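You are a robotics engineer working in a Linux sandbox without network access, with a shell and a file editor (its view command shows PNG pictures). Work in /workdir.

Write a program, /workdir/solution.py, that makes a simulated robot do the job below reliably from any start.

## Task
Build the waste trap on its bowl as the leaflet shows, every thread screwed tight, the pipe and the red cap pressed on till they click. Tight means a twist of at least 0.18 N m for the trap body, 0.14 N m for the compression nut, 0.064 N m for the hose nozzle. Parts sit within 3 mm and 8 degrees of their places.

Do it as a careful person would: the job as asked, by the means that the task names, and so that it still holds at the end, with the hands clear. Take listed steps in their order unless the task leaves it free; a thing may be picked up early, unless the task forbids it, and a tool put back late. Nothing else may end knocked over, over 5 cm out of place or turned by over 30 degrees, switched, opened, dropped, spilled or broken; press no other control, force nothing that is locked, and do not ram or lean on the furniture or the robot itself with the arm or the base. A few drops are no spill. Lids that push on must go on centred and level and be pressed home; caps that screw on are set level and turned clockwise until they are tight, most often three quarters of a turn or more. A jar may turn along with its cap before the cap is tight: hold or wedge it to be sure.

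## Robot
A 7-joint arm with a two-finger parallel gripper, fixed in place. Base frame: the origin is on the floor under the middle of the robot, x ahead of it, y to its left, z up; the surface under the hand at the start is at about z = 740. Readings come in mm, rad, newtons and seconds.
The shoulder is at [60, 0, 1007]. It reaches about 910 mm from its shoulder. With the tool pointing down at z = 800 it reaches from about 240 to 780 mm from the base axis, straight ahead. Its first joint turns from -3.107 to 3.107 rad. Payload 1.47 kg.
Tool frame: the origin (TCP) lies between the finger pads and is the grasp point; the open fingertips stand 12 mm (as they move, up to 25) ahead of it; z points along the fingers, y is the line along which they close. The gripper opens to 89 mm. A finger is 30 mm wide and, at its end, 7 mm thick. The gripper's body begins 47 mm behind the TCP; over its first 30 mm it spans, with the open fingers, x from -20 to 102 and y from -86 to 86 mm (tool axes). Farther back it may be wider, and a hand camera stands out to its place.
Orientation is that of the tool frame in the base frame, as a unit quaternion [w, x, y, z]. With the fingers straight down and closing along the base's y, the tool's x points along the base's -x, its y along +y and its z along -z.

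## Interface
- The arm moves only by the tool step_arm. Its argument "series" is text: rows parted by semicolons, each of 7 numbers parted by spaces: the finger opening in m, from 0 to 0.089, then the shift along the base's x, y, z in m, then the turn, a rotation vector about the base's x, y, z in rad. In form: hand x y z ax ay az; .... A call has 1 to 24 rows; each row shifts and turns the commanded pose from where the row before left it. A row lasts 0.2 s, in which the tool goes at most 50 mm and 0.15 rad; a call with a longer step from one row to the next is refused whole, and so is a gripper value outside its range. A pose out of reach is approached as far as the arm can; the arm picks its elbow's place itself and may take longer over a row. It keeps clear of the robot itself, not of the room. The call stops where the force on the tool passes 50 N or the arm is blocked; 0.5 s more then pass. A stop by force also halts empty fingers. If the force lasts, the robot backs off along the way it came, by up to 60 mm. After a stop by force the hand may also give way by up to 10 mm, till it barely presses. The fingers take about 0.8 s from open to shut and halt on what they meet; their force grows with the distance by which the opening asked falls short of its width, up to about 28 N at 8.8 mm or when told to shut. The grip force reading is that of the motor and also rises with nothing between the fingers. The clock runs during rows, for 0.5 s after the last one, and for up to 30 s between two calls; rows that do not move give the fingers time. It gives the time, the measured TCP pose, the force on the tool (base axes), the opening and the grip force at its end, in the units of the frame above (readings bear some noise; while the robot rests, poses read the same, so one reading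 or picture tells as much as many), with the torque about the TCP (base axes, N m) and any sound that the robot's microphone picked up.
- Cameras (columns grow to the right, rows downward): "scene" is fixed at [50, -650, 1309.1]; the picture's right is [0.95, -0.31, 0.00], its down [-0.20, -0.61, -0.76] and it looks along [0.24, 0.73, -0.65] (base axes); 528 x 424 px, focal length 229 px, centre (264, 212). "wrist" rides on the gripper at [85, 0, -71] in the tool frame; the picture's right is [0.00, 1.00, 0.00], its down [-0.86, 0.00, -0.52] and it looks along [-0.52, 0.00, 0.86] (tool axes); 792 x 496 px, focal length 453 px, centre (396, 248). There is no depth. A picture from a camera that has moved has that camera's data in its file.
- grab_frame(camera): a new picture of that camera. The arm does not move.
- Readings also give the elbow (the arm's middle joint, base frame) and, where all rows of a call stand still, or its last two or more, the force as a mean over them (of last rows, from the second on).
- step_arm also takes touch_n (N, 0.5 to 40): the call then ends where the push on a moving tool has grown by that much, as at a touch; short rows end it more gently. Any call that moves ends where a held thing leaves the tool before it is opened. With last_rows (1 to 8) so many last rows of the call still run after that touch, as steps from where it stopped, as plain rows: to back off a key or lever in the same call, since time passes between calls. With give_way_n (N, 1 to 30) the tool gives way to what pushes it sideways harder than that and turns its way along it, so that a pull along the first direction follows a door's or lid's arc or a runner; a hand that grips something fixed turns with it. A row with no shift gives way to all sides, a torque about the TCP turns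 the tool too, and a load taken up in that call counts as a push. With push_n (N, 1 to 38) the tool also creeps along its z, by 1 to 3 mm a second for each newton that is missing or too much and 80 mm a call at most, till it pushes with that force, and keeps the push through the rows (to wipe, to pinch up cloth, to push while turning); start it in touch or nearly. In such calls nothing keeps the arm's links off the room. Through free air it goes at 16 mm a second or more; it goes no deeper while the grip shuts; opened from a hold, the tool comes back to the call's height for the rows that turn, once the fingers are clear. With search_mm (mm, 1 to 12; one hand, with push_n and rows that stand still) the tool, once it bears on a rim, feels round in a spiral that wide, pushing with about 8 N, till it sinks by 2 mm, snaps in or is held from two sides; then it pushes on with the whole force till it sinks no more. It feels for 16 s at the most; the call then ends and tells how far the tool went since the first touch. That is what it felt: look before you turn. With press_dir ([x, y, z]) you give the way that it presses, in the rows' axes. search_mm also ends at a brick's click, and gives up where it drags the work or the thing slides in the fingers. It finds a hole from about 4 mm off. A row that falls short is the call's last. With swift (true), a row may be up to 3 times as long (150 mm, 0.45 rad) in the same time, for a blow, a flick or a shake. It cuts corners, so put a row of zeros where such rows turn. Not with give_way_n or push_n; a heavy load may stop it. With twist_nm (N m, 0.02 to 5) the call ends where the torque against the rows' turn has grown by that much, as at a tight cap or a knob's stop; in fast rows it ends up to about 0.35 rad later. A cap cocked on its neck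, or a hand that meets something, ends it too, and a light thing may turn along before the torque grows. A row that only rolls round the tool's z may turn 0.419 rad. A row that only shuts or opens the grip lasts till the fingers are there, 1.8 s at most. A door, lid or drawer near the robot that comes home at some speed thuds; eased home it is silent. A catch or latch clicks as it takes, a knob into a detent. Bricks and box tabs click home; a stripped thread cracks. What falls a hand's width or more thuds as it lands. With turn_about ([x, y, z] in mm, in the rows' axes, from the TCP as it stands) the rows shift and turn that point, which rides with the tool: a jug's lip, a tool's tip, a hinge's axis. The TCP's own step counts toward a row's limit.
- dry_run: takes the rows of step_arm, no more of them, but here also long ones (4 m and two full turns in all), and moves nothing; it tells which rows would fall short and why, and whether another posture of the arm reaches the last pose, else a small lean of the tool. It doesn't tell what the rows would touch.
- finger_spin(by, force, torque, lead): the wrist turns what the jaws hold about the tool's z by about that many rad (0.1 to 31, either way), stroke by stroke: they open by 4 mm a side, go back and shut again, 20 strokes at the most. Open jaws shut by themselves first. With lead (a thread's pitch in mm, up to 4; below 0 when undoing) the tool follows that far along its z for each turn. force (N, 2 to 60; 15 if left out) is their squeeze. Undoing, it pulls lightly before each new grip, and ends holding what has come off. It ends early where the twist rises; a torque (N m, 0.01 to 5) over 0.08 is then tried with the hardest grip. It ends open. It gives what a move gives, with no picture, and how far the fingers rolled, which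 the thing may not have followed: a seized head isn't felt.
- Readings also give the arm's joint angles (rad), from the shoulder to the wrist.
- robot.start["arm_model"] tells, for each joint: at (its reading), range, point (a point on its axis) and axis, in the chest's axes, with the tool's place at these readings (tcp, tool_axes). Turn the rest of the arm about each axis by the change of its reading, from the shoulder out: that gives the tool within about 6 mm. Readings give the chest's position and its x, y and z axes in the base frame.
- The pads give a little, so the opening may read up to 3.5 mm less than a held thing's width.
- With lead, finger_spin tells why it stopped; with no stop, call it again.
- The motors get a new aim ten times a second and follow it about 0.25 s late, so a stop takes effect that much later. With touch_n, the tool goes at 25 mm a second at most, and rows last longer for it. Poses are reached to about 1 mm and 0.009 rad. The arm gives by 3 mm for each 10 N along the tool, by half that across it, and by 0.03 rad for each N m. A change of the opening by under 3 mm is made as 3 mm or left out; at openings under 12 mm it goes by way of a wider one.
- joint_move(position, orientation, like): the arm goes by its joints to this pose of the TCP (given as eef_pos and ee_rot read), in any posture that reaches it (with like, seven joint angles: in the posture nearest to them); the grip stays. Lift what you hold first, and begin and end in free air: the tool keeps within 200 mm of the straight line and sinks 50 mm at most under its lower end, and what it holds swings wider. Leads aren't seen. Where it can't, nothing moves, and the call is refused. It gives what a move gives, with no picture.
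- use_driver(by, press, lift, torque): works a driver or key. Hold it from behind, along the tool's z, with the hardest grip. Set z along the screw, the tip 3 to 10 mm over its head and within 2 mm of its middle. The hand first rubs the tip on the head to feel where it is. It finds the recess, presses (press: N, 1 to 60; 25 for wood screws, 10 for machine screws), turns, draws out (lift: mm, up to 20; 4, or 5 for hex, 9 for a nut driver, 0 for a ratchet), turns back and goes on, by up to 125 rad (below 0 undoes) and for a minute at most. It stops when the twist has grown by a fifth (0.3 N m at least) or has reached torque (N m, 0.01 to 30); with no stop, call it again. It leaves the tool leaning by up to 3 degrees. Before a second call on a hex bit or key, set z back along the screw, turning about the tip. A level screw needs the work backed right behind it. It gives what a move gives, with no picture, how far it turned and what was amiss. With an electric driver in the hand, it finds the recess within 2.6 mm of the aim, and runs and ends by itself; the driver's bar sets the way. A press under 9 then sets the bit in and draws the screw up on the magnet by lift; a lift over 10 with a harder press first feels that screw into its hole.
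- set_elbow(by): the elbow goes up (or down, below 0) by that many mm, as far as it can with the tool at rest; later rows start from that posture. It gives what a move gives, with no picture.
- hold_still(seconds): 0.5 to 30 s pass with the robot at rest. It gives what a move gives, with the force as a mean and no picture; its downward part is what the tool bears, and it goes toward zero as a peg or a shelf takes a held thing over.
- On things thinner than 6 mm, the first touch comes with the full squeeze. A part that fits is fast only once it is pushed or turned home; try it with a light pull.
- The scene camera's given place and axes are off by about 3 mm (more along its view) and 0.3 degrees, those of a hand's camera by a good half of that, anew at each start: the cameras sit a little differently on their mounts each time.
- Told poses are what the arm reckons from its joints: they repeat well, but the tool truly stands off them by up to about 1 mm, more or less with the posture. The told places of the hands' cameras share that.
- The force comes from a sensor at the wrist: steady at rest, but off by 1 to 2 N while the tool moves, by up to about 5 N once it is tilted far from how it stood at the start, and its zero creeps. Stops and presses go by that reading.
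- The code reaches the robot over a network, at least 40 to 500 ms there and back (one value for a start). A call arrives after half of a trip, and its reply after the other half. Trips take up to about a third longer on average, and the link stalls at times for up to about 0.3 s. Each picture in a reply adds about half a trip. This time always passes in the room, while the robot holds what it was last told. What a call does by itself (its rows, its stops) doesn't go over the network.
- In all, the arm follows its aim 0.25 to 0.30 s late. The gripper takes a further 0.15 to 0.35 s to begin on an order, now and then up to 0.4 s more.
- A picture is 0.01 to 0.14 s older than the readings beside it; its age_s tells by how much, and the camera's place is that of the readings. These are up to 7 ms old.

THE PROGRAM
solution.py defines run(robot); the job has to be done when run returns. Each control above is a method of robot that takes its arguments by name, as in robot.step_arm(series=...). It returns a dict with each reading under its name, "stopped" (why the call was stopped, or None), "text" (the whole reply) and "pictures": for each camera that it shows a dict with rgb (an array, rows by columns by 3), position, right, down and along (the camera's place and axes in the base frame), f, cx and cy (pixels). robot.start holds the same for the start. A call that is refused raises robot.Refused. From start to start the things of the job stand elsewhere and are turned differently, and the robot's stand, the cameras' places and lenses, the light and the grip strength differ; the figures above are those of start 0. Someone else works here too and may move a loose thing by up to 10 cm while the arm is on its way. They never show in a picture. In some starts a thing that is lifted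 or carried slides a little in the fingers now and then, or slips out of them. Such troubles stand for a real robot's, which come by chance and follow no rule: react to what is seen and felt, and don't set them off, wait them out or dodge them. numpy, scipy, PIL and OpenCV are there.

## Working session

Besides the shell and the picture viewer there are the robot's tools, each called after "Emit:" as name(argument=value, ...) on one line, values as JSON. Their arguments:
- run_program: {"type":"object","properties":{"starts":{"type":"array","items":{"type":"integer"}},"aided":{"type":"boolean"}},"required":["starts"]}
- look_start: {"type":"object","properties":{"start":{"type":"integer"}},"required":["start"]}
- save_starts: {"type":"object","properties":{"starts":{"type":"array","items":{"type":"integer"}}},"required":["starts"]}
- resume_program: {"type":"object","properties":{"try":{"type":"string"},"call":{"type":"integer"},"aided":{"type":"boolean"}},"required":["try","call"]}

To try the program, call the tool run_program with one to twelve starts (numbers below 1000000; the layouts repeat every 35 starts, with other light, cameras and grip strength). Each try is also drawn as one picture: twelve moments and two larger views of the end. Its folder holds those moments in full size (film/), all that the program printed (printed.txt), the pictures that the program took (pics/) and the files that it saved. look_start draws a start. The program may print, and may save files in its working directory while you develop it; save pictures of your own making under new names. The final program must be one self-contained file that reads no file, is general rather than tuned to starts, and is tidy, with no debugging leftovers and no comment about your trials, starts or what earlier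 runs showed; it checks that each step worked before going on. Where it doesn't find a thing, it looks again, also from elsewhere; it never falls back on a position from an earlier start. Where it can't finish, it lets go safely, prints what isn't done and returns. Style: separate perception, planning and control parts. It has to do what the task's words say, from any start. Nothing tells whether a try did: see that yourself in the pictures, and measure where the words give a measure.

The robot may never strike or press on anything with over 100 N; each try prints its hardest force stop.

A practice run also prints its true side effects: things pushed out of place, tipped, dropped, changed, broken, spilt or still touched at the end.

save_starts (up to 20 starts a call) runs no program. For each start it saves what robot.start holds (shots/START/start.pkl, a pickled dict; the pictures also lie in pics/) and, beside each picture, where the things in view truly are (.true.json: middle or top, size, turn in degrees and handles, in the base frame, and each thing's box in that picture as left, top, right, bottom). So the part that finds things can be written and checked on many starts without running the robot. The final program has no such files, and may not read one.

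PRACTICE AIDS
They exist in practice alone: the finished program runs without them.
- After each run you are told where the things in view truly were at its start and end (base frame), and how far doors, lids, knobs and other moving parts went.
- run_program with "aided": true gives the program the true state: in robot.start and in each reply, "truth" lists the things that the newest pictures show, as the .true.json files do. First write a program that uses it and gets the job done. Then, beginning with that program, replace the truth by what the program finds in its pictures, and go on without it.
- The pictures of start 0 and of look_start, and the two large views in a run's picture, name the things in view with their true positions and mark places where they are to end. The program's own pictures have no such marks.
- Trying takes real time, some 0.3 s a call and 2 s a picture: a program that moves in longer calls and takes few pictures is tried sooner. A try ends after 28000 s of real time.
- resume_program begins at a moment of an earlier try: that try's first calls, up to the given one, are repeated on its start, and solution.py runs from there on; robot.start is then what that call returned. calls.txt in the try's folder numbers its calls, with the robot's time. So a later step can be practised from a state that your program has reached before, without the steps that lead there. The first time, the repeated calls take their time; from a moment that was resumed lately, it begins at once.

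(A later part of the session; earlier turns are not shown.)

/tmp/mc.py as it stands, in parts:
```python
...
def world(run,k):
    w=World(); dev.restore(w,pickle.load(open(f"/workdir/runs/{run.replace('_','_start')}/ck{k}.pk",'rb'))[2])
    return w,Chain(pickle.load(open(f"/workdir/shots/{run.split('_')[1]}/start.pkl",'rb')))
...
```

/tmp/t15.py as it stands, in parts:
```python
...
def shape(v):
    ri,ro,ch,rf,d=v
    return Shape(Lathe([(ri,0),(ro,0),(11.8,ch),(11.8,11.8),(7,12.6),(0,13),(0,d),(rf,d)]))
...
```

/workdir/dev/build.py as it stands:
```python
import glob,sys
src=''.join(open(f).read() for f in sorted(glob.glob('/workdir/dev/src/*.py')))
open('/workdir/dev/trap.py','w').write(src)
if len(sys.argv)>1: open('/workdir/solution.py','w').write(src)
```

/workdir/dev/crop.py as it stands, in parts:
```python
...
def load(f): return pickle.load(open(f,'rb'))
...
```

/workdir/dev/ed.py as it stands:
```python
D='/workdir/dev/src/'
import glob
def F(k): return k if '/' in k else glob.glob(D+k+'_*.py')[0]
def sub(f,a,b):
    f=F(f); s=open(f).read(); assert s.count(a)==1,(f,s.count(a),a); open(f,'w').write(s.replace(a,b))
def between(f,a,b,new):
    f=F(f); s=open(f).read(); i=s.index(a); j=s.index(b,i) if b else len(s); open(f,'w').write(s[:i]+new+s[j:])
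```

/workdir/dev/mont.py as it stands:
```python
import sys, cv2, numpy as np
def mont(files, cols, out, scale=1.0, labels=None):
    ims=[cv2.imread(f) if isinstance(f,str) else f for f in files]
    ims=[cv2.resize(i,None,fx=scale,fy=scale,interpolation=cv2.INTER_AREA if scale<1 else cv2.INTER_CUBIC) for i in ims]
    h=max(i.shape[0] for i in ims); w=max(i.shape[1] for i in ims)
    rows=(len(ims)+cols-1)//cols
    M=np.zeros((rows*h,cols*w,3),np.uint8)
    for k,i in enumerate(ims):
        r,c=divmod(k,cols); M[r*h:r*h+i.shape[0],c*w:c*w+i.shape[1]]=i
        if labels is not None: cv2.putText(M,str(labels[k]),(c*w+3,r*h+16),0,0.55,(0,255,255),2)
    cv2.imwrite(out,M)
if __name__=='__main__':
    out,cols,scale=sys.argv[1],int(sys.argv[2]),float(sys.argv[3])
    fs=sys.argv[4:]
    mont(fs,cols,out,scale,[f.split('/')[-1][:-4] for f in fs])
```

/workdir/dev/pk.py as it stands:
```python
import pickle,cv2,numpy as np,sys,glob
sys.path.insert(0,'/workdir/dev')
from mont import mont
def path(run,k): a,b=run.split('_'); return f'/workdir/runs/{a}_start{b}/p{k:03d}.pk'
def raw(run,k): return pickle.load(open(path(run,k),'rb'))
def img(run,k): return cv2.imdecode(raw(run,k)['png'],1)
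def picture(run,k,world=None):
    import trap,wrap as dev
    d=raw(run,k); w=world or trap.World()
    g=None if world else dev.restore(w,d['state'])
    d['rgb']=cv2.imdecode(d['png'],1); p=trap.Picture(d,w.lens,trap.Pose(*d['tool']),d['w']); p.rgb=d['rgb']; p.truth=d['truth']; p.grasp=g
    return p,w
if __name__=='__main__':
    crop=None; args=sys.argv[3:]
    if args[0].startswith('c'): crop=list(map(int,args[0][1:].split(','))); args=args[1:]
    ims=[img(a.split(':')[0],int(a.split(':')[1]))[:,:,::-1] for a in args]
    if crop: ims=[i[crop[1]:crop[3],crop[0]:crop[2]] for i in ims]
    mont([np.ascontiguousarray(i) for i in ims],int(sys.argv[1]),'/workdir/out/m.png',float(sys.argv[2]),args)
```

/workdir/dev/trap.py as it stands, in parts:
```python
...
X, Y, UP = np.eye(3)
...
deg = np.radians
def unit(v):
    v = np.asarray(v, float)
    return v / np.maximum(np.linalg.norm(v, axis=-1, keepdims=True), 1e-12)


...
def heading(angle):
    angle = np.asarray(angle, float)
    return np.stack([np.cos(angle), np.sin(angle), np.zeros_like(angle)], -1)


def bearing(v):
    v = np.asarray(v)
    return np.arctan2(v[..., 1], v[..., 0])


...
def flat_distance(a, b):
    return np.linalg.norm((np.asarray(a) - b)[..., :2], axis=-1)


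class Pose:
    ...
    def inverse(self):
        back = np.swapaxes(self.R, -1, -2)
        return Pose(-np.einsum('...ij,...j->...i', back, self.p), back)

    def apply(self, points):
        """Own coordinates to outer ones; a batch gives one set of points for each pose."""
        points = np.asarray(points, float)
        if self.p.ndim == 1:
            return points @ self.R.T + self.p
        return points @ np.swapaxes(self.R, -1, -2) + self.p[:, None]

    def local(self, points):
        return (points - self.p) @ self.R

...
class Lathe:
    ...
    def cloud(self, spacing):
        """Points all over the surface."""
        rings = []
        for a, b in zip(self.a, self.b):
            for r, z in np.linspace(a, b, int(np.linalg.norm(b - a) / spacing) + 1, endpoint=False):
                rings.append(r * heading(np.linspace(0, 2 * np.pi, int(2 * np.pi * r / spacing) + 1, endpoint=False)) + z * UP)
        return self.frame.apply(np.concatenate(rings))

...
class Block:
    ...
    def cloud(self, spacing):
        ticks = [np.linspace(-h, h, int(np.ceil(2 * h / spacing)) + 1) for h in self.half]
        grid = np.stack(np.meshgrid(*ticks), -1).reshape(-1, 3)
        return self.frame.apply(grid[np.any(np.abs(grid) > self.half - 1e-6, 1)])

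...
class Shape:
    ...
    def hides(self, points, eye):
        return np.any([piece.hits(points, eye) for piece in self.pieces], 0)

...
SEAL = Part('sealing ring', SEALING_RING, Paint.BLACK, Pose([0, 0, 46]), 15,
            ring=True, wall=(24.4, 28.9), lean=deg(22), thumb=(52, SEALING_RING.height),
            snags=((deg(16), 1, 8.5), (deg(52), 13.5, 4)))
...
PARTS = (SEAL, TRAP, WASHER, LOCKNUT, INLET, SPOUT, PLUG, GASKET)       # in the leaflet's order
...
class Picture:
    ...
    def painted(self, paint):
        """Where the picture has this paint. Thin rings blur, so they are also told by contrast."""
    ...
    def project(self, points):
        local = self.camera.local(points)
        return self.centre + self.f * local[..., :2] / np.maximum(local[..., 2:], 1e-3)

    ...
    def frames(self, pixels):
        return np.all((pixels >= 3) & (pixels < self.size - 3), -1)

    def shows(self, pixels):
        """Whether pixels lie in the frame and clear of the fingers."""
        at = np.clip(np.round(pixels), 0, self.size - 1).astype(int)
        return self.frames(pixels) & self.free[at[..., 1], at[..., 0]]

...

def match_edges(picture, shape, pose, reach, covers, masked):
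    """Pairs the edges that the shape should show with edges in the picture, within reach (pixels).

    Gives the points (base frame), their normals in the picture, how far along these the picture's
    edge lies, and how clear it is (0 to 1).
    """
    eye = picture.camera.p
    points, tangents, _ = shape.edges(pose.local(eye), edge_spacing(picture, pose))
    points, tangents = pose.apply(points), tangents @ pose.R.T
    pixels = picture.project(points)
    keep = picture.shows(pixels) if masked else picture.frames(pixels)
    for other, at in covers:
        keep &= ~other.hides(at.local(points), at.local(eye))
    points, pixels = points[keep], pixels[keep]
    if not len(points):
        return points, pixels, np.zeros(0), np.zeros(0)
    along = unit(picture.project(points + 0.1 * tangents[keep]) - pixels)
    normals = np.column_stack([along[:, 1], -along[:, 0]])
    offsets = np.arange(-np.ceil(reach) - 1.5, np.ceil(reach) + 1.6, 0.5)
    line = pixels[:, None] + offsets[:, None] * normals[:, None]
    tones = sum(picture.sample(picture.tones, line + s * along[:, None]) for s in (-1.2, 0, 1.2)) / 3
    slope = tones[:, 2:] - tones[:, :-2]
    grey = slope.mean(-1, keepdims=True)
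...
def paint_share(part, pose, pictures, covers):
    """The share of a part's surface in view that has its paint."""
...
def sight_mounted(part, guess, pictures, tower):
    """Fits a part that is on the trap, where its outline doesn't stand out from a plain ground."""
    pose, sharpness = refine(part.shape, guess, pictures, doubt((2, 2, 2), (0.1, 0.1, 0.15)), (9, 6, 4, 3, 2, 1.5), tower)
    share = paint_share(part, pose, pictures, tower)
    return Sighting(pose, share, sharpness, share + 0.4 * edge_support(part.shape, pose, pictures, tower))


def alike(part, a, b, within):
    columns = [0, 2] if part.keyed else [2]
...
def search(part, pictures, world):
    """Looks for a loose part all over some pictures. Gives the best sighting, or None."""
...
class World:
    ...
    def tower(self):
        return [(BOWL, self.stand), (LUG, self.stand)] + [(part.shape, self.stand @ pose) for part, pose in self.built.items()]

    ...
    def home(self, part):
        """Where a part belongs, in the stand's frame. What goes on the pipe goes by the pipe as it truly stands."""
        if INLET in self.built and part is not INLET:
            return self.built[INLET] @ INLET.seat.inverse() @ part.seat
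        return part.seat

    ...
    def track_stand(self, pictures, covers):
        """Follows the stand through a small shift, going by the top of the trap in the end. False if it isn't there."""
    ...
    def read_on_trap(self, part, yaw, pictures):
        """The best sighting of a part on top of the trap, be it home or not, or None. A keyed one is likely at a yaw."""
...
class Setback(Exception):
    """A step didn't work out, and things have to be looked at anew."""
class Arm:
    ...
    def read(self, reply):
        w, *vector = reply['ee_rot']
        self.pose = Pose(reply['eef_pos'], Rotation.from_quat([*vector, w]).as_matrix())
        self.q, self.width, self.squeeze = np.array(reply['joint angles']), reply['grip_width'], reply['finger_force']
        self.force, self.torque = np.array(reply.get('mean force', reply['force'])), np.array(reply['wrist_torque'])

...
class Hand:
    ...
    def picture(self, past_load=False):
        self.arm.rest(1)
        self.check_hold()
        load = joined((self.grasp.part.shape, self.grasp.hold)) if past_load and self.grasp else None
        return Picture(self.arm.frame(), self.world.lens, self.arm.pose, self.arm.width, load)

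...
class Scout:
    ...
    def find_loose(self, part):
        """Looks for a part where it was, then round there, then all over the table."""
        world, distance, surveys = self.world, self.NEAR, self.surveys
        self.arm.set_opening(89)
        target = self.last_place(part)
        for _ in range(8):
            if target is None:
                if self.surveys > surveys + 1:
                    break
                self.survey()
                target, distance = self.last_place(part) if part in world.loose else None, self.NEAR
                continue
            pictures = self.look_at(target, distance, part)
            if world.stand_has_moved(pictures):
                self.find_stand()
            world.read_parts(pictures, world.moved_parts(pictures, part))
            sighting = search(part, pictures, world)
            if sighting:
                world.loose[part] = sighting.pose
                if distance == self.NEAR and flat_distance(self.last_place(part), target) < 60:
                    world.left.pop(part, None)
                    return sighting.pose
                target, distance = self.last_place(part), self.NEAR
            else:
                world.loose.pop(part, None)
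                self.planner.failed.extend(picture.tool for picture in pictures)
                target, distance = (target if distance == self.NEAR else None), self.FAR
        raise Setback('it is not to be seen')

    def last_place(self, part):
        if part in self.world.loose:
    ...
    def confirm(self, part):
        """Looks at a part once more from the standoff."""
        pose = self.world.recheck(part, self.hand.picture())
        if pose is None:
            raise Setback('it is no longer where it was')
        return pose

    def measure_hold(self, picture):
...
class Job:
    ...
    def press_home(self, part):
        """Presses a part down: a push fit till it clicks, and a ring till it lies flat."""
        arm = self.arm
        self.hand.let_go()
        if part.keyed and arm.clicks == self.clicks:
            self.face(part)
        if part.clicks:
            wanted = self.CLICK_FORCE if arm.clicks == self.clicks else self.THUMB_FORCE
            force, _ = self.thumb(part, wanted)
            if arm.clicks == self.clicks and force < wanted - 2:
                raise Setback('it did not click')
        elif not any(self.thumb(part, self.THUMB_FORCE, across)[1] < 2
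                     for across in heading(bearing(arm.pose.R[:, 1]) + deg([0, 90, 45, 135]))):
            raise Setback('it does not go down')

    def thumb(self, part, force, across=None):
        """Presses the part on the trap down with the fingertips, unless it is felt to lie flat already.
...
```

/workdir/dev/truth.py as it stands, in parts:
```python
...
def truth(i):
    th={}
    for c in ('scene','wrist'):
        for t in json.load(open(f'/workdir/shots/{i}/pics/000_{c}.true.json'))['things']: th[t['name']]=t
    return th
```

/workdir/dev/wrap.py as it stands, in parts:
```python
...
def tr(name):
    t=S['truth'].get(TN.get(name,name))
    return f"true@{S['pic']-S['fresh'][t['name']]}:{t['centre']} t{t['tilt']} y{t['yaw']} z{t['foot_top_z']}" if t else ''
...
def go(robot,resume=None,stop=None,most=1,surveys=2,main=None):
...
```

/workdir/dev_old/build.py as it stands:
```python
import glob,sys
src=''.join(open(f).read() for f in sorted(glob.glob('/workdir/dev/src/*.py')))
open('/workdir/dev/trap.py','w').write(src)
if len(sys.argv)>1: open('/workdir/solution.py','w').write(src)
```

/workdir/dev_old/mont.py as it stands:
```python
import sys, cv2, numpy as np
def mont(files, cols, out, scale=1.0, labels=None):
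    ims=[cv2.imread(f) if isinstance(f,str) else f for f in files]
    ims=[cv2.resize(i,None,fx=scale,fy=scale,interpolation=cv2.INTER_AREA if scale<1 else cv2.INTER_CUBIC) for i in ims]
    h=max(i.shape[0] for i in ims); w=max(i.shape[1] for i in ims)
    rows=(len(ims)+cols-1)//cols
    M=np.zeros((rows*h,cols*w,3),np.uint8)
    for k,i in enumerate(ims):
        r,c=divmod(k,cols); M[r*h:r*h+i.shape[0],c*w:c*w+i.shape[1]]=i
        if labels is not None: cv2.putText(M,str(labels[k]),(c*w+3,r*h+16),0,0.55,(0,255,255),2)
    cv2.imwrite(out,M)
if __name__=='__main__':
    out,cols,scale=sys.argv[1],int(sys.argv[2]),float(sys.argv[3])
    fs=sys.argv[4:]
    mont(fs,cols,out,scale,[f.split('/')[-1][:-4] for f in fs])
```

View /workdir/out/m.png

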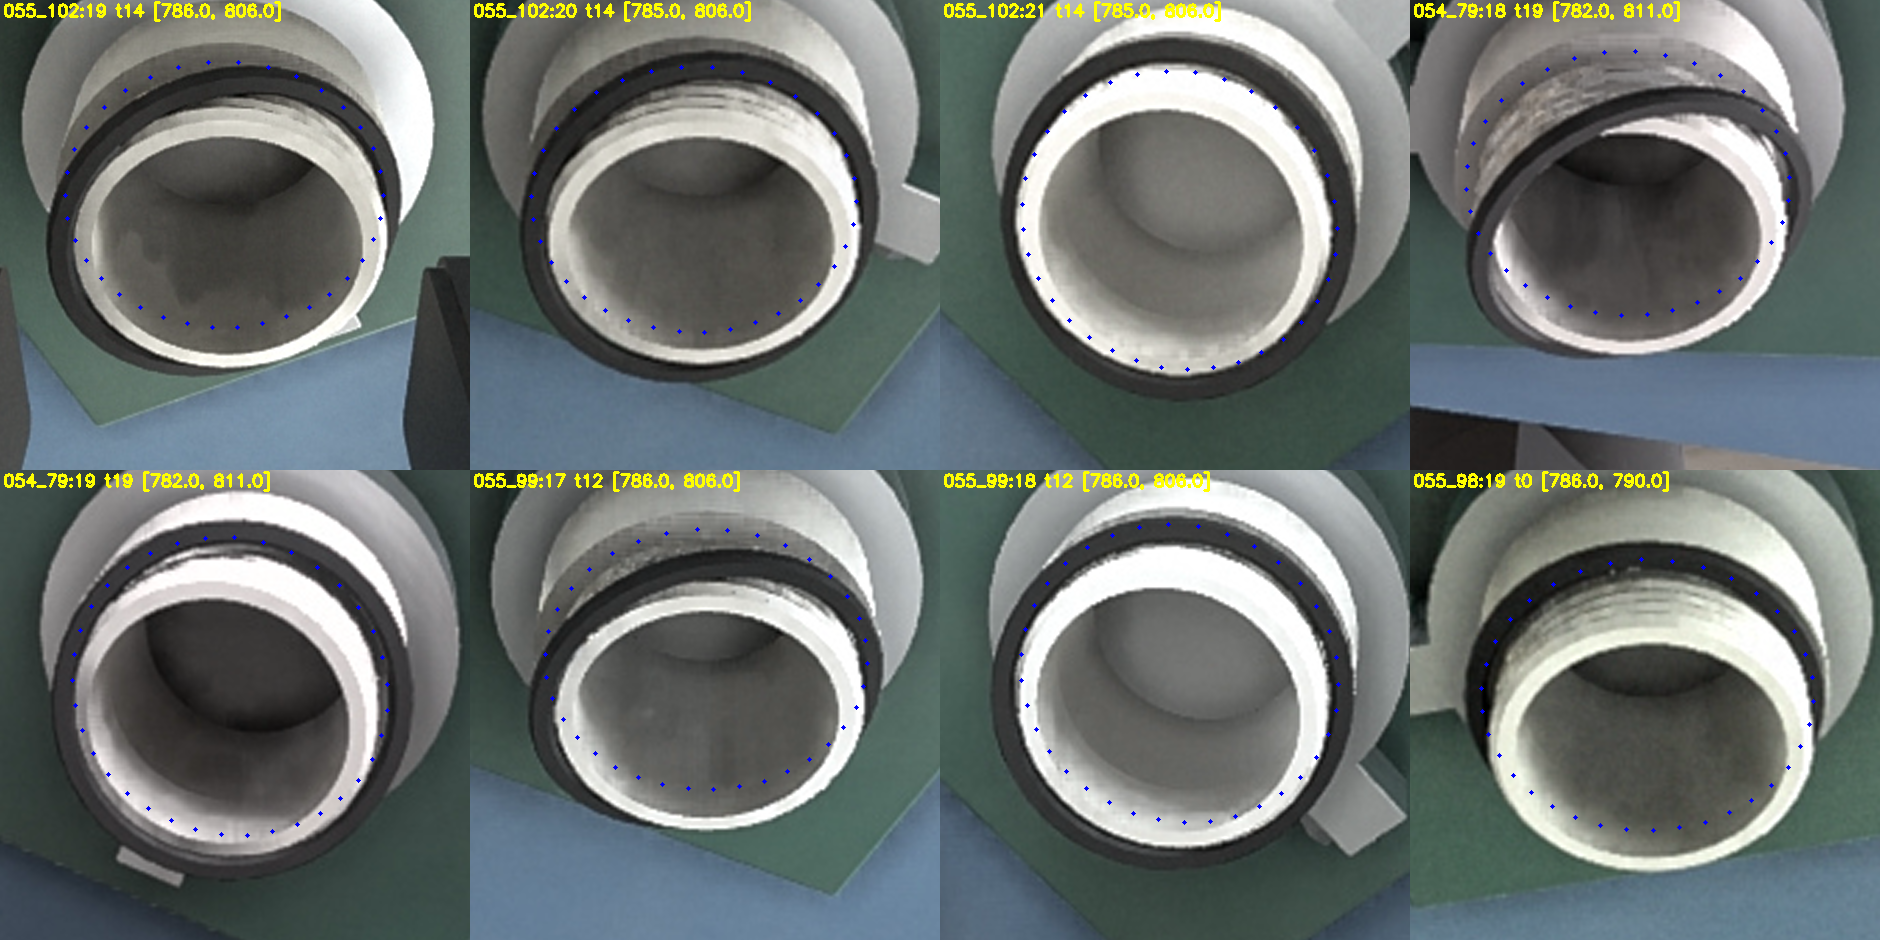

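```bash
cd /workdir; cat > /tmp/h10.py <<'E'
import sys,re,glob,os,pickle,time; sys.path.insert(0,'/workdir/dev')
import wrap as dev, trap, cv2
from pk import picture
from trap import *
part=SEAL
for run,a in (('055_102',20),('054_79',18),('055_99',17),('055_98',19),('055_97',18),('044_21',18),('054_76',37),('056_115',30),('056_131',23),('054_70',19)):
    p,w=picture(run,a); P=[p,picture(run,a+1,w)[0]]
    w.track_stand(P,[(part.shape,w.stand@w.perched[part])]); w.perched.pop(SEAL)
    allf=[]; sm=trap.sight_mounted
    def spy(*x): s=sm(*x); allf.append(s); return s
    trap.sight_mounted=spy; w.read_on_trap(part,0,P); trap.sight_mounted=sm
    def painted_px(s):
        n=0
        for picture_ in P:
            eye=s.pose.local(picture_.camera.p); pts=part.shape.cloud(1.0); pts=s.pose.apply(pts)
            for o,at in w.tower(): pts=pts[~o.hides(at.local(pts),at.local(picture_.camera.p))]
            px=np.unique(np.round(picture_.project(pts)).astype(int),axis=0); px=px[picture_.shows(px)]
            v=picture_.painted(part.paint)[px[:,1],px[:,0]]; n+=v.sum()-0.5*(~v).sum()
        return n
    seat=allf[0]; ck=max((s for s in allf if deg(8)<s.pose.tilt<deg(30)),key=lambda s:s.merit)
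    F=lambda s:f'z{s.pose.p[2]:.1f} t{np.degrees(s.pose.tilt):.0f} p{s.outline:.2f} s{s.sharpness:.2f} sup{(s.merit-s.outline-0.03*(s is seat))/0.4:.2f} m{s.merit:.2f} px{painted_px(s):.0f}'
    print(run,P[0].truth['sealing ring']['tilt'],F(seat),'|',F(ck))
E
python3 /tmp/h10.py
```

```text
055_102 14 z786.0 t3 p0.62 s0.43 sup0.34 m0.79 px1489 | z793.1 t18 p0.56 s0.39 sup0.37 m0.71 px1921
054_79 19 z785.3 t0 p0.34 s0.38 sup0.21 m0.46 px66 | z794.3 t16 p0.39 s0.40 sup0.44 m0.57 px1076
055_99 12 z786.1 t3 p0.41 s0.39 sup0.24 m0.54 px746 | z793.4 t12 p0.51 s0.43 sup0.52 m0.72 px1775
055_98 0 z785.8 t3 p0.67 s0.51 sup0.58 m0.93 px1382 | z790.5 t16 p0.49 s0.38 sup0.28 m0.61 px819
055_97 0 z786.3 t2 p0.42 s0.46 sup0.46 m0.64 px825 | z790.9 t17 p0.30 s0.34 sup0.14 m0.35 px-17
044_21 0 z787.1 t2 p0.45 s0.41 sup0.34 m0.62 px859 | z792.8 t17 p0.34 s0.32 sup0.09 m0.37 px163
054_76 0 z786.8 t2 p0.46 s0.47 sup0.48 m0.68 px1125 | z791.9 t15 p0.35 s0.32 sup0.14 m0.40 px228
056_115 0 z786.3 t4 p0.51 s0.43 sup0.39 m0.70 px926 | z790.6 t15 p0.44 s0.32 sup0.09 m0.47 px468
056_131 0 z785.3 t4 p0.52 s0.45 sup0.39 m0.70 px925 | z792.6 t16 p0.33 s0.30 sup0.03 m0.34 px188
054_70 0 z785.8 t4 p0.67 s0.52 sup0.62 m0.95 px1444 | z790.3 t15 p0.55 s0.38 sup0.30 m0.67 px898
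```

```bash
cd /workdir; cat > /tmp/h11.py <<'E'
import sys,re,glob,os,pickle,time; sys.path.insert(0,'/workdir/dev')
import wrap as dev, trap, cv2
from pk import picture
from trap import *
cases=[]; by={p.name:p for p in PARTS}
for log in sorted(glob.glob('/workdir/runs/0[45][0-9]_start*/log.txt')):
    run=os.path.basename(os.path.dirname(log)).replace('_start','_'); L=open(log).read().split('\n')
    files=sorted(glob.glob(os.path.dirname(log)+'/p*.pk')); ns=None
    if run[:3]<'044': continue
    for i,l in enumerate(L):
        m=re.search(r'inspect\((sealing ring|compression washer|flat washer)\) #(\d+)',l)
        if m:
            if ns is None: ns=[(pickle.load(open(f,'rb'))['n'],int(f[-6:-3])) for f in files]
            ks=[k for n,k in ns if n>int(m.group(2))][:2]
            if len(ks)==2: cases.append((run,m.group(1),*ks))
half=int(sys.argv[1]); out=[]
for run,name,a,b in cases[half::2]:
    part=by[name]; p,w=picture(run,a); P=[p,picture(run,b,w)[0]]
    if part not in w.perched or not w.track_stand(P,[(part.shape,w.stand@w.perched[part])]): continue
    w.perched.pop(part); tr=P[1].truth[name]; c=np.array(tr['centre'])
    allf=[]; sm=trap.sight_mounted
    def spy(*x): s=sm(*x); allf.append(s); return s
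    trap.sight_mounted=spy; w.read_on_trap(part,0,P); trap.sight_mounted=sm
    rows=[]
    for s in allf:
        painted=seen=facing=0
        for q in P:
            shape=part.shape; eye=s.pose.local(q.camera.p); pts=shape.cloud(2); pts=pts+0.3*unit(eye-pts); pts=s.pose.apply(pts[~shape.hides(pts,eye)]); facing+=len(pts)
            for o,at in w.tower(): pts=pts[~o.hides(at.local(pts),at.local(q.camera.p))]
            px=q.project(pts); u,v=np.round(px[q.shows(px)]).astype(int).T; painted+=q.painted(part.paint)[v,u].sum(); seen+=len(u)
        rows.append((s.outline,painted/facing,(s.merit-s.outline-0.03*(s is allf[0]))/0.4,np.linalg.norm(s.pose.apply(part.shape.middle)-c),np.degrees(s.pose.tilt),(w.seat(part).inverse()@s.pose).p[2]))
    out.append((run,name,a,tr['tilt'],flat_distance(c,w.seat(part).p),c[2],np.array(rows)))
pickle.dump(out,open(f'/tmp/h11_{half}.pk','wb'))
E
(python3 /tmp/h11.py 0 & python3 /tmp/h11.py 1; wait)
cat > /tmp/h12.py <<'E'
import pickle,numpy as np
D=pickle.load(open('/tmp/h11_0.pk','rb'))+pickle.load(open('/tmp/h11_1.pk','rb'))
for a,b in ((1,0),(0.7,0.5),(0.5,0.7),(0.3,0.9),(0,1.3)):
  print('---',a,b)
  for name in ('sealing ring','compression washer','flat washer'):
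    pos=[];neg=[];bad=[];mar=[]
    for run,n,k,t,d,z,R in D:
        if n!=name: continue
        m=a*R[:,0]+b*R[:,1]+0.4*R[:,2]; m[0]+=0.03; i=m.argmax()
        if d>20: neg.append(m[i])
        else:
            pos.append(m[i]); wrong=R[:,3]>4
            if wrong.any() and (~wrong).any(): mar.append(m[~wrong].max()-m[wrong].max())
            if R[i,3]>3 or (t%180<2 and (R[i,4]>6 or R[i,5]>2.5)): bad.append((run,k,t,R[i,3:].round(1).tolist()))
    print(name,len(pos),'pos min',np.sort(pos)[:3].round(2),len(neg),'neg max',np.sort(neg)[-3:].round(2),'margin',np.sort(mar)[:4].round(2),bad)
E
python3 /tmp/h12.py
```

```text
--- 1 0
sealing ring 48 pos min [0.57 0.62 0.64] 12 neg max [0.18 0.19 0.33] margin [-0.08  0.11  0.18  0.2 ] [('055_102', 20, 14, [8.1, 3.5, 0.0])]
compression washer 39 pos min [1.1  1.12 1.21] 5 neg max [0.18 0.18 0.25] margin [0.47 0.53 0.57 0.58] []
flat washer 30 pos min [0.75 0.76 0.78] 2 neg max [0.02 0.06] margin [0.15 0.17 0.18 0.22] []
--- 0.7 0.5
sealing ring 48 pos min [0.61 0.62 0.64] 12 neg max [0.19 0.19 0.33] margin [0.   0.16 0.18 0.2 ] []
compression washer 39 pos min [1.26 1.27 1.34] 5 neg max [0.18 0.18 0.25] margin [0.5  0.56 0.59 0.61] []
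flat washer 30 pos min [0.76 0.77 0.77] 2 neg max [0.02 0.06] margin [0.08 0.11 0.14 0.18] []
--- 0.5 0.7
sealing ring 48 pos min [0.59 0.6  0.6 ] 12 neg max [0.18 0.18 0.3 ] margin [0.04 0.17 0.17 0.18] []
compression washer 39 pos min [1.25 1.27 1.32] 5 neg max [0.18 0.18 0.25] margin [0.5  0.55 0.58 0.59] []
flat washer 30 pos min [0.71 0.72 0.72] 2 neg max [0.02 0.06] margin [0.05 0.08 0.12 0.16] []
--- 0.3 0.9
sealing ring 48 pos min [0.55 0.57 0.57] 12 neg max [0.16 0.17 0.28] margin [0.08 0.15 0.15 0.16] []
compression washer 39 pos min [1.25 1.27 1.31] 5 neg max [0.18 0.18 0.25] margin [0.5  0.54 0.57 0.58] []
flat washer 30 pos min [0.65 0.68 0.68] 2 neg max [0.02 0.06] margin [0.02 0.05 0.11 0.14] []
--- 0 1.3
sealing ring 48 pos min [0.53 0.54 0.55] 12 neg max [0.16 0.17 0.27] margin [0.12 0.12 0.13 0.13] []
compression washer 39 pos min [1.32 1.35 1.36] 5 neg max [0.18 0.18 0.25] margin [0.51 0.54 0.57 0.58] []
flat washer 30 pos min [0.63 0.63 0.65] 2 neg max [0.02 0.06] margin [-0.04  0.    0.08  0.11] [('055_83', 88, 0, [4.5, 6.3, 3.0])]
```

```bash
cd /workdir; python3 - <<'E'
import sys; sys.path.insert(0,'dev')
from ed import *
sub('20','''def match_edges(picture''','''def in_sight(points, eye, covers):
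    """Which points none of some things hides from an eye."""
    seen = np.ones(len(points), bool)
    for shape, pose in covers:
        seen &= ~shape.hides(pose.local(points), pose.local(eye))
    return seen


def match_edges(picture''')
sub('20','''    keep = picture.shows(pixels) if masked else picture.frames(pixels)
    for other, at in covers:
        keep &= ~other.hides(at.local(points), at.local(eye))
''','''    keep = (picture.shows(pixels) if masked else picture.frames(pixels)) & in_sight(points, eye, covers)
''')
sub('26','''        for other, at in covers:
            points = points[~other.hides(at.local(points), at.local(picture.camera.p))]
        pixels = picture.project(points)
        u, v''','''        pixels = picture.project(points[in_sight(points, picture.camera.p, covers)])
        u, v''')
sub('26','''    share = paint_share(part, pose, pictures, tower)
''','''    share = paint_share(part, pose, pictures, tower)
    if part.snags:      # a cocked ring has an arc in common with a seated one, so it also counts how much of it shows
        crest = pose.apply(np.mean(part.wall) * heading(deg(np.arange(0, 360, 5))) + part.shape.height * UP)
        share *= 0.2 + np.mean([in_sight(crest, picture.camera.p, tower) for picture in pictures])
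''')
sub('60','''        elif not any(self.thumb(part, self.THUMB_FORCE, across)[1] < 2
                     for across in heading(bearing(arm.pose.R[:, 1]) + deg([0, 90, 45, 135]))):
            raise Setback('it does not go down')
''','''            return
        pose = self.world.stand @ self.world.perched[part]
        high_side = bearing(pose.axis if pose.tilt > deg(8) else arm.pose.R[:, 1])
        if not any(self.thumb(part, self.THUMB_FORCE, across)[1] < 2 for across in heading(high_side + deg([0, 90, 45, 135]))):
            raise Setback('it does not go down')
''')
sub('60','''        if pose is None:
            raise Setback('it is no longer where it was')
''','''        if pose is None:
            self.planner.failed.append(self.arm.pose)
            raise Setback('it is no longer where it was')
''')
sub('60','''                target, distance = (target if distance == self.NEAR else None), self.FAR
        raise Setback('it is not to be seen')''','''                target, distance = (target if distance == self.NEAR else None), self.FAR
        if part in world.left:
            world.perched[part] = world.home(part)      # it may yet have caught on the trap
        raise Setback('it is not to be seen')''')
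E
python3 dev/build.py; (python3 /tmp/h4.py 0 > /tmp/h2_0.txt 2>&1 & python3 /tmp/h4.py 1 > /tmp/h2_1.txt 2>&1; wait); sort /tmp/h2_?.txt | awk '{print $1,$2,$4,$5,$6,$8,$9,$10,$11,$12}' | column -c 200
```

```text
bash: column: command not found
```

```bash
cd /workdir; sort /tmp/h2_?.txt | awk '{print $1,$2,$4,$5,$6,$8,$9,$10,$11,$12}' | paste - - 
```

```text
044_18 20 t0 d1 z788.0 e0.8 t4 o0.49 s0.47 m0.71	044_19 16 t46 d30 z788.0 None    
044_19 44 t46 d30 z788.0 None    	044_20 20 t0 d1 z788.0 e0.4 t4 o0.53 s0.50 m0.78
044_21 18 t0 d1 z788.0 e1.1 t2 o0.38 s0.41 m0.54	044_22 19 t0 d1 z788.0 e0.9 t3 o0.44 s0.50 m0.67
044_23 18 t0 d1 z788.0 e1.6 t3 o0.47 s0.48 m0.70	044_24 22 t0 d1 z788.0 e1.1 t2 o0.42 s0.54 m0.72
044_25 21 t0 d2 z788.0 e1.5 t2 o0.48 s0.50 m0.74	044_27 18 t0 d1 z788.0 e0.4 t2 o0.35 s0.46 m0.56
044_28 18 t0 d1 z788.0 e0.5 t4 o0.51 s0.49 m0.75	053_1 17 t59 d41 z777.0 None    
053_1 45 t59 d41 z777.0 None    	053_1 73 t59 d41 z777.0 None    
053_10 16 t51 d16 z791.0 e1.3 t52 o0.67 s0.46 m0.93	053_10 25 t70 d30 z779.0 None    
053_10 33 t0 d1 z788.0 e1.0 t2 o0.52 s0.46 m0.74	053_26 20 t56 d42 z776.0 None    
053_26 29 t0 d1 z788.0 e0.6 t2 o0.50 s0.46 m0.69	053_30 17 t25 d57 z760.0 None    
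053_30 25 t0 d0 z788.0 e0.8 t2 o0.48 s0.54 m0.76	053_7 23 t0 d1 z788.0 e1.0 t2 o0.49 s0.47 m0.71
054_70 19 t0 d0 z788.0 e0.5 t4 o0.55 s0.52 m0.83	054_72 18 t0 d1 z788.0 e0.6 t3 o0.55 s0.50 m0.79
054_73 22 t0 d0 z788.0 e1.1 t4 o0.52 s0.53 m0.79	054_75 18 t0 d1 z788.0 e0.7 t4 o0.44 s0.46 m0.66
054_76 17 t70 d30 z779.0 None    	054_76 37 t0 d2 z788.0 e1.2 t2 o0.39 s0.47 m0.62
054_78 18 t0 d0 z788.0 e0.6 t3 o0.42 s0.50 m0.65	054_79 18 t19 d3 z797.0 e1.1 t16 o0.44 s0.40 m0.61
054_81 18 t0 d1 z788.0 e0.9 t3 o0.47 s0.46 m0.67	055_101 18 t0 d1 z788.0 e1.3 t4 o0.46 s0.46 m0.67
055_102 20 t14 d1 z796.0 e1.8 t18 o0.68 s0.39 m0.83	055_82 18 t0 d1 z788.0 e0.7 t2 o0.49 s0.58 m0.84
055_83 21 t0 d0 z788.0 e0.9 t2 o0.44 s0.44 m0.64	055_84 17 t0 d0 z788.0 e1.4 t4 o0.52 s0.47 m0.75
055_84 20 t0 d0 z788.0 e0.8 t4 o0.54 s0.49 m0.78	055_85 17 t0 d1 z788.0 e0.8 t3 o0.52 s0.50 m0.76
055_85 20 t0 d1 z788.0 e0.4 t3 o0.51 s0.49 m0.75	055_86 18 t0 d2 z788.0 e1.3 t3 o0.47 s0.43 m0.65
055_87 18 t0 d2 z788.0 e0.9 t3 o0.38 s0.47 m0.61	055_91 18 t0 d1 z788.0 e0.7 t3 o0.55 s0.56 m0.85
055_97 18 t0 d1 z788.0 e0.4 t2 o0.35 s0.46 m0.56	055_98 19 t0 d1 z788.0 e0.4 t3 o0.54 s0.51 m0.81
055_99 17 t12 d1 z796.0 e1.4 t12 o0.58 s0.43 m0.78	055_99 21 t0 d0 z788.0 e0.9 t3 o0.48 s0.52 m0.75
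056_106 31 t0 d2 z788.0 e1.0 t2 o0.52 s0.53 m0.79	056_109 20 t64 d38 z778.0 None    
056_109 36 t0 d1 z788.0 e0.2 t3 o0.39 s0.48 m0.63	056_112 17 t51 d16 z791.0 e0.7 t51 o0.74 s0.49 m1.07
056_112 23 t52 d15 z791.0 e2.2 t53 o0.44 s0.47 m0.69	056_112 55 t52 d15 z791.0 e1.4 t51 o0.43 s0.50 m0.77
056_112 87 t52 d15 z791.0 e1.2 t52 o0.50 s0.44 m0.79	056_115 30 t0 d2 z788.0 e1.1 t4 o0.44 s0.43 m0.62
056_127 17 t67 d34 z778.0 None    	056_127 25 t0 d0 z788.0 e1.1 t4 o0.42 s0.44 m0.60
056_128 17 t58 d42 z777.0 None    	056_128 25 t0 d2 z788.0 e0.8 t3 o0.51 s0.47 m0.72
056_131 23 t0 d1 z788.0 e0.7 t4 o0.43 s0.45 m0.61	056_135 23 t0 d1 z788.0 e1.4 t2 o0.54 s0.48 m0.76
```

```bash
cd /workdir; python3 - <<'E'
import sys,pickle; sys.path.insert(0,'dev')
from ed import *
sub('26','share *= 0.2 + np.mean','share *= 0.3 + np.mean')
for r,k in (('054_start79',19),('055_start102',21)): print(pickle.load(open(f'runs/{r}/p{k:03d}.pk','rb'))['n'])
E
python3 dev/build.py; cat dev/sol_dev.py; sed -n '92,99p' runs/054_start79/calls.txt | cut -c1-100; cat > solution.py <<'E'
import sys,os; sys.path.insert(0,'/workdir/dev')
import wrap as dev
def run(robot):
    r={'79':'054_start79/p019.pk','102':'055_start102/p021.pk'}[os.getcwd().split('start')[-1].split('_')[0]]
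    dev.go(robot,resume='/workdir/runs/'+r,stop='trap body',most=6,surveys=2)
E
```

```text
97
90
import sys; sys.path.insert(0,'/workdir/dev')
import wrap
def run(robot): wrap.go(robot,most=10,surveys=6)
92 165.0 s joint_move
93 165.9 s step_arm
94 166.3 s grab_frame
95 168.7 s joint_move
96 169.7 s step_arm
97 169.9 s grab_frame
98 172.0 s joint_move
99 174.2 s joint_move
```

Emit:
resume_program(try="054_start79", call=97, aided=true)

```text
start 79: the program ran to its end; ended at 369 s after 139 calls; force stops 0; side effects: none; picture: runs/059_start79/film.png
truly, at the start (base frame, mm): trap bowl stand middle [280.0, 333.0, 770.0], turned 144.0 degrees; sealing ring middle [132.0, 474.0, 768.0], turned -54.0 degrees; compression washer middle [73.0, 555.0, 769.0], turned -54.0 degrees; flat washer middle [552.0, 110.0, 768.0], turned -48.0 degrees; trap body middle [180.0, 573.0, 787.0], turned -133.0 degrees; compression nut middle [100.0, 661.0, 760.0], turned -174.0 degrees; inlet pipe middle [663.0, 138.0, 764.0], turned -42.0 degrees; hose nozzle middle [584.0, 36.0, 757.0], turned -86.0 degrees; blanking cap middle [597.0, 306.0, 758.0], turned 135.0 degrees; trap parts board middle [159.0, 556.0, 754.0], turned -54.0 degrees
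truly, at the end (base frame, mm): trap bowl stand middle [280.0, 332.0, 770.0], turned 145.0 degrees; sealing ring middle [280.0, 333.0, 788.0], turned -91.0 degrees; compression washer middle [73.0, 555.0, 769.0], turned -54.0 degrees; flat washer middle [552.0, 110.0, 768.0], turned -48.0 degrees; trap body middle [180.0, 573.0, 787.0], turned -132.0 degrees; compression nut middle [100.0, 661.0, 760.0], turned -174.0 degrees; inlet pipe middle [663.0, 138.0, 764.0], turned -42.0 degrees; blanking cap middle [597.0, 306.0, 758.0], turned 135.0 degrees; trap parts board middle [159.0, 556.0, 754.0], turned -54.0 degrees; inlet parts board middle [564.0, 202.0, 759.0], turned -48.0 degrees; trap leaflet middle [562.0, 604.0, 873.0], turned -45.0 degrees
sealing ring: it does not sit as it should
sealing ring: it does not sit as it should
sealing ring: it does not sit as it should
sealing ring: it does not sit as it should
Not done: trap body, compression washer, compression nut, inlet pipe, hose nozzle, red cap, flat washer.
```

Emit:
resume_program(try="055_start102", call=90, aided=true)

```text
start 102: the program ran to its end; ended at 319 s after 86 calls; force stops 0; side effects: none; picture: runs/060_start102/film.png
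truly, at the start (base frame, mm): trap bowl stand middle [380.0, 395.0, 770.0], turned -64.0 degrees; sealing ring middle [188.0, 478.0, 768.0], turned -26.0 degrees; compression washer middle [98.0, 523.0, 769.0], turned -26.0 degrees; flat washer middle [556.0, 102.0, 768.0], turned -51.0 degrees; trap body middle [388.0, 597.0, 767.0], turned -108.0 degrees; compression nut middle [104.0, 655.0, 761.0], turned -156.0 degrees; inlet pipe middle [689.0, 222.0, 768.0], turned -31.0 degrees; hose nozzle middle [512.0, 156.0, 769.0], turned -51.0 degrees; blanking cap middle [560.0, 300.0, 758.0], turned -82.0 degrees; inlet parts board middle [573.0, 192.0, 759.0], turned -51.0 degrees
truly, at the end (base frame, mm): trap bowl stand middle [380.0, 394.0, 770.0], turned -64.0 degrees; sealing ring middle [380.0, 395.0, 788.0], turned 19.0 degrees; compression washer middle [98.0, 523.0, 769.0], turned -27.0 degrees; trap body middle [388.0, 597.0, 767.0], turned -108.0 degrees; compression nut middle [104.0, 656.0, 761.0], turned -156.0 degrees; inlet pipe middle [689.0, 222.0, 768.0], turned -31.0 degrees; blanking cap middle [560.0, 300.0, 758.0], turned -82.0 degrees; trap leaflet middle [591.0, 570.0, 873.0], turned -46.0 degrees; trap parts board middle [174.0, 564.0, 754.0], turned -26.0 degrees; inlet parts board middle [573.0, 192.0, 759.0], turned -51.0 degrees
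sealing ring: it does not sit as it should
sealing ring: it does not sit as it should
Not done: trap body, compression washer, compression nut, inlet pipe, hose nozzle, red cap, flat washer.
```

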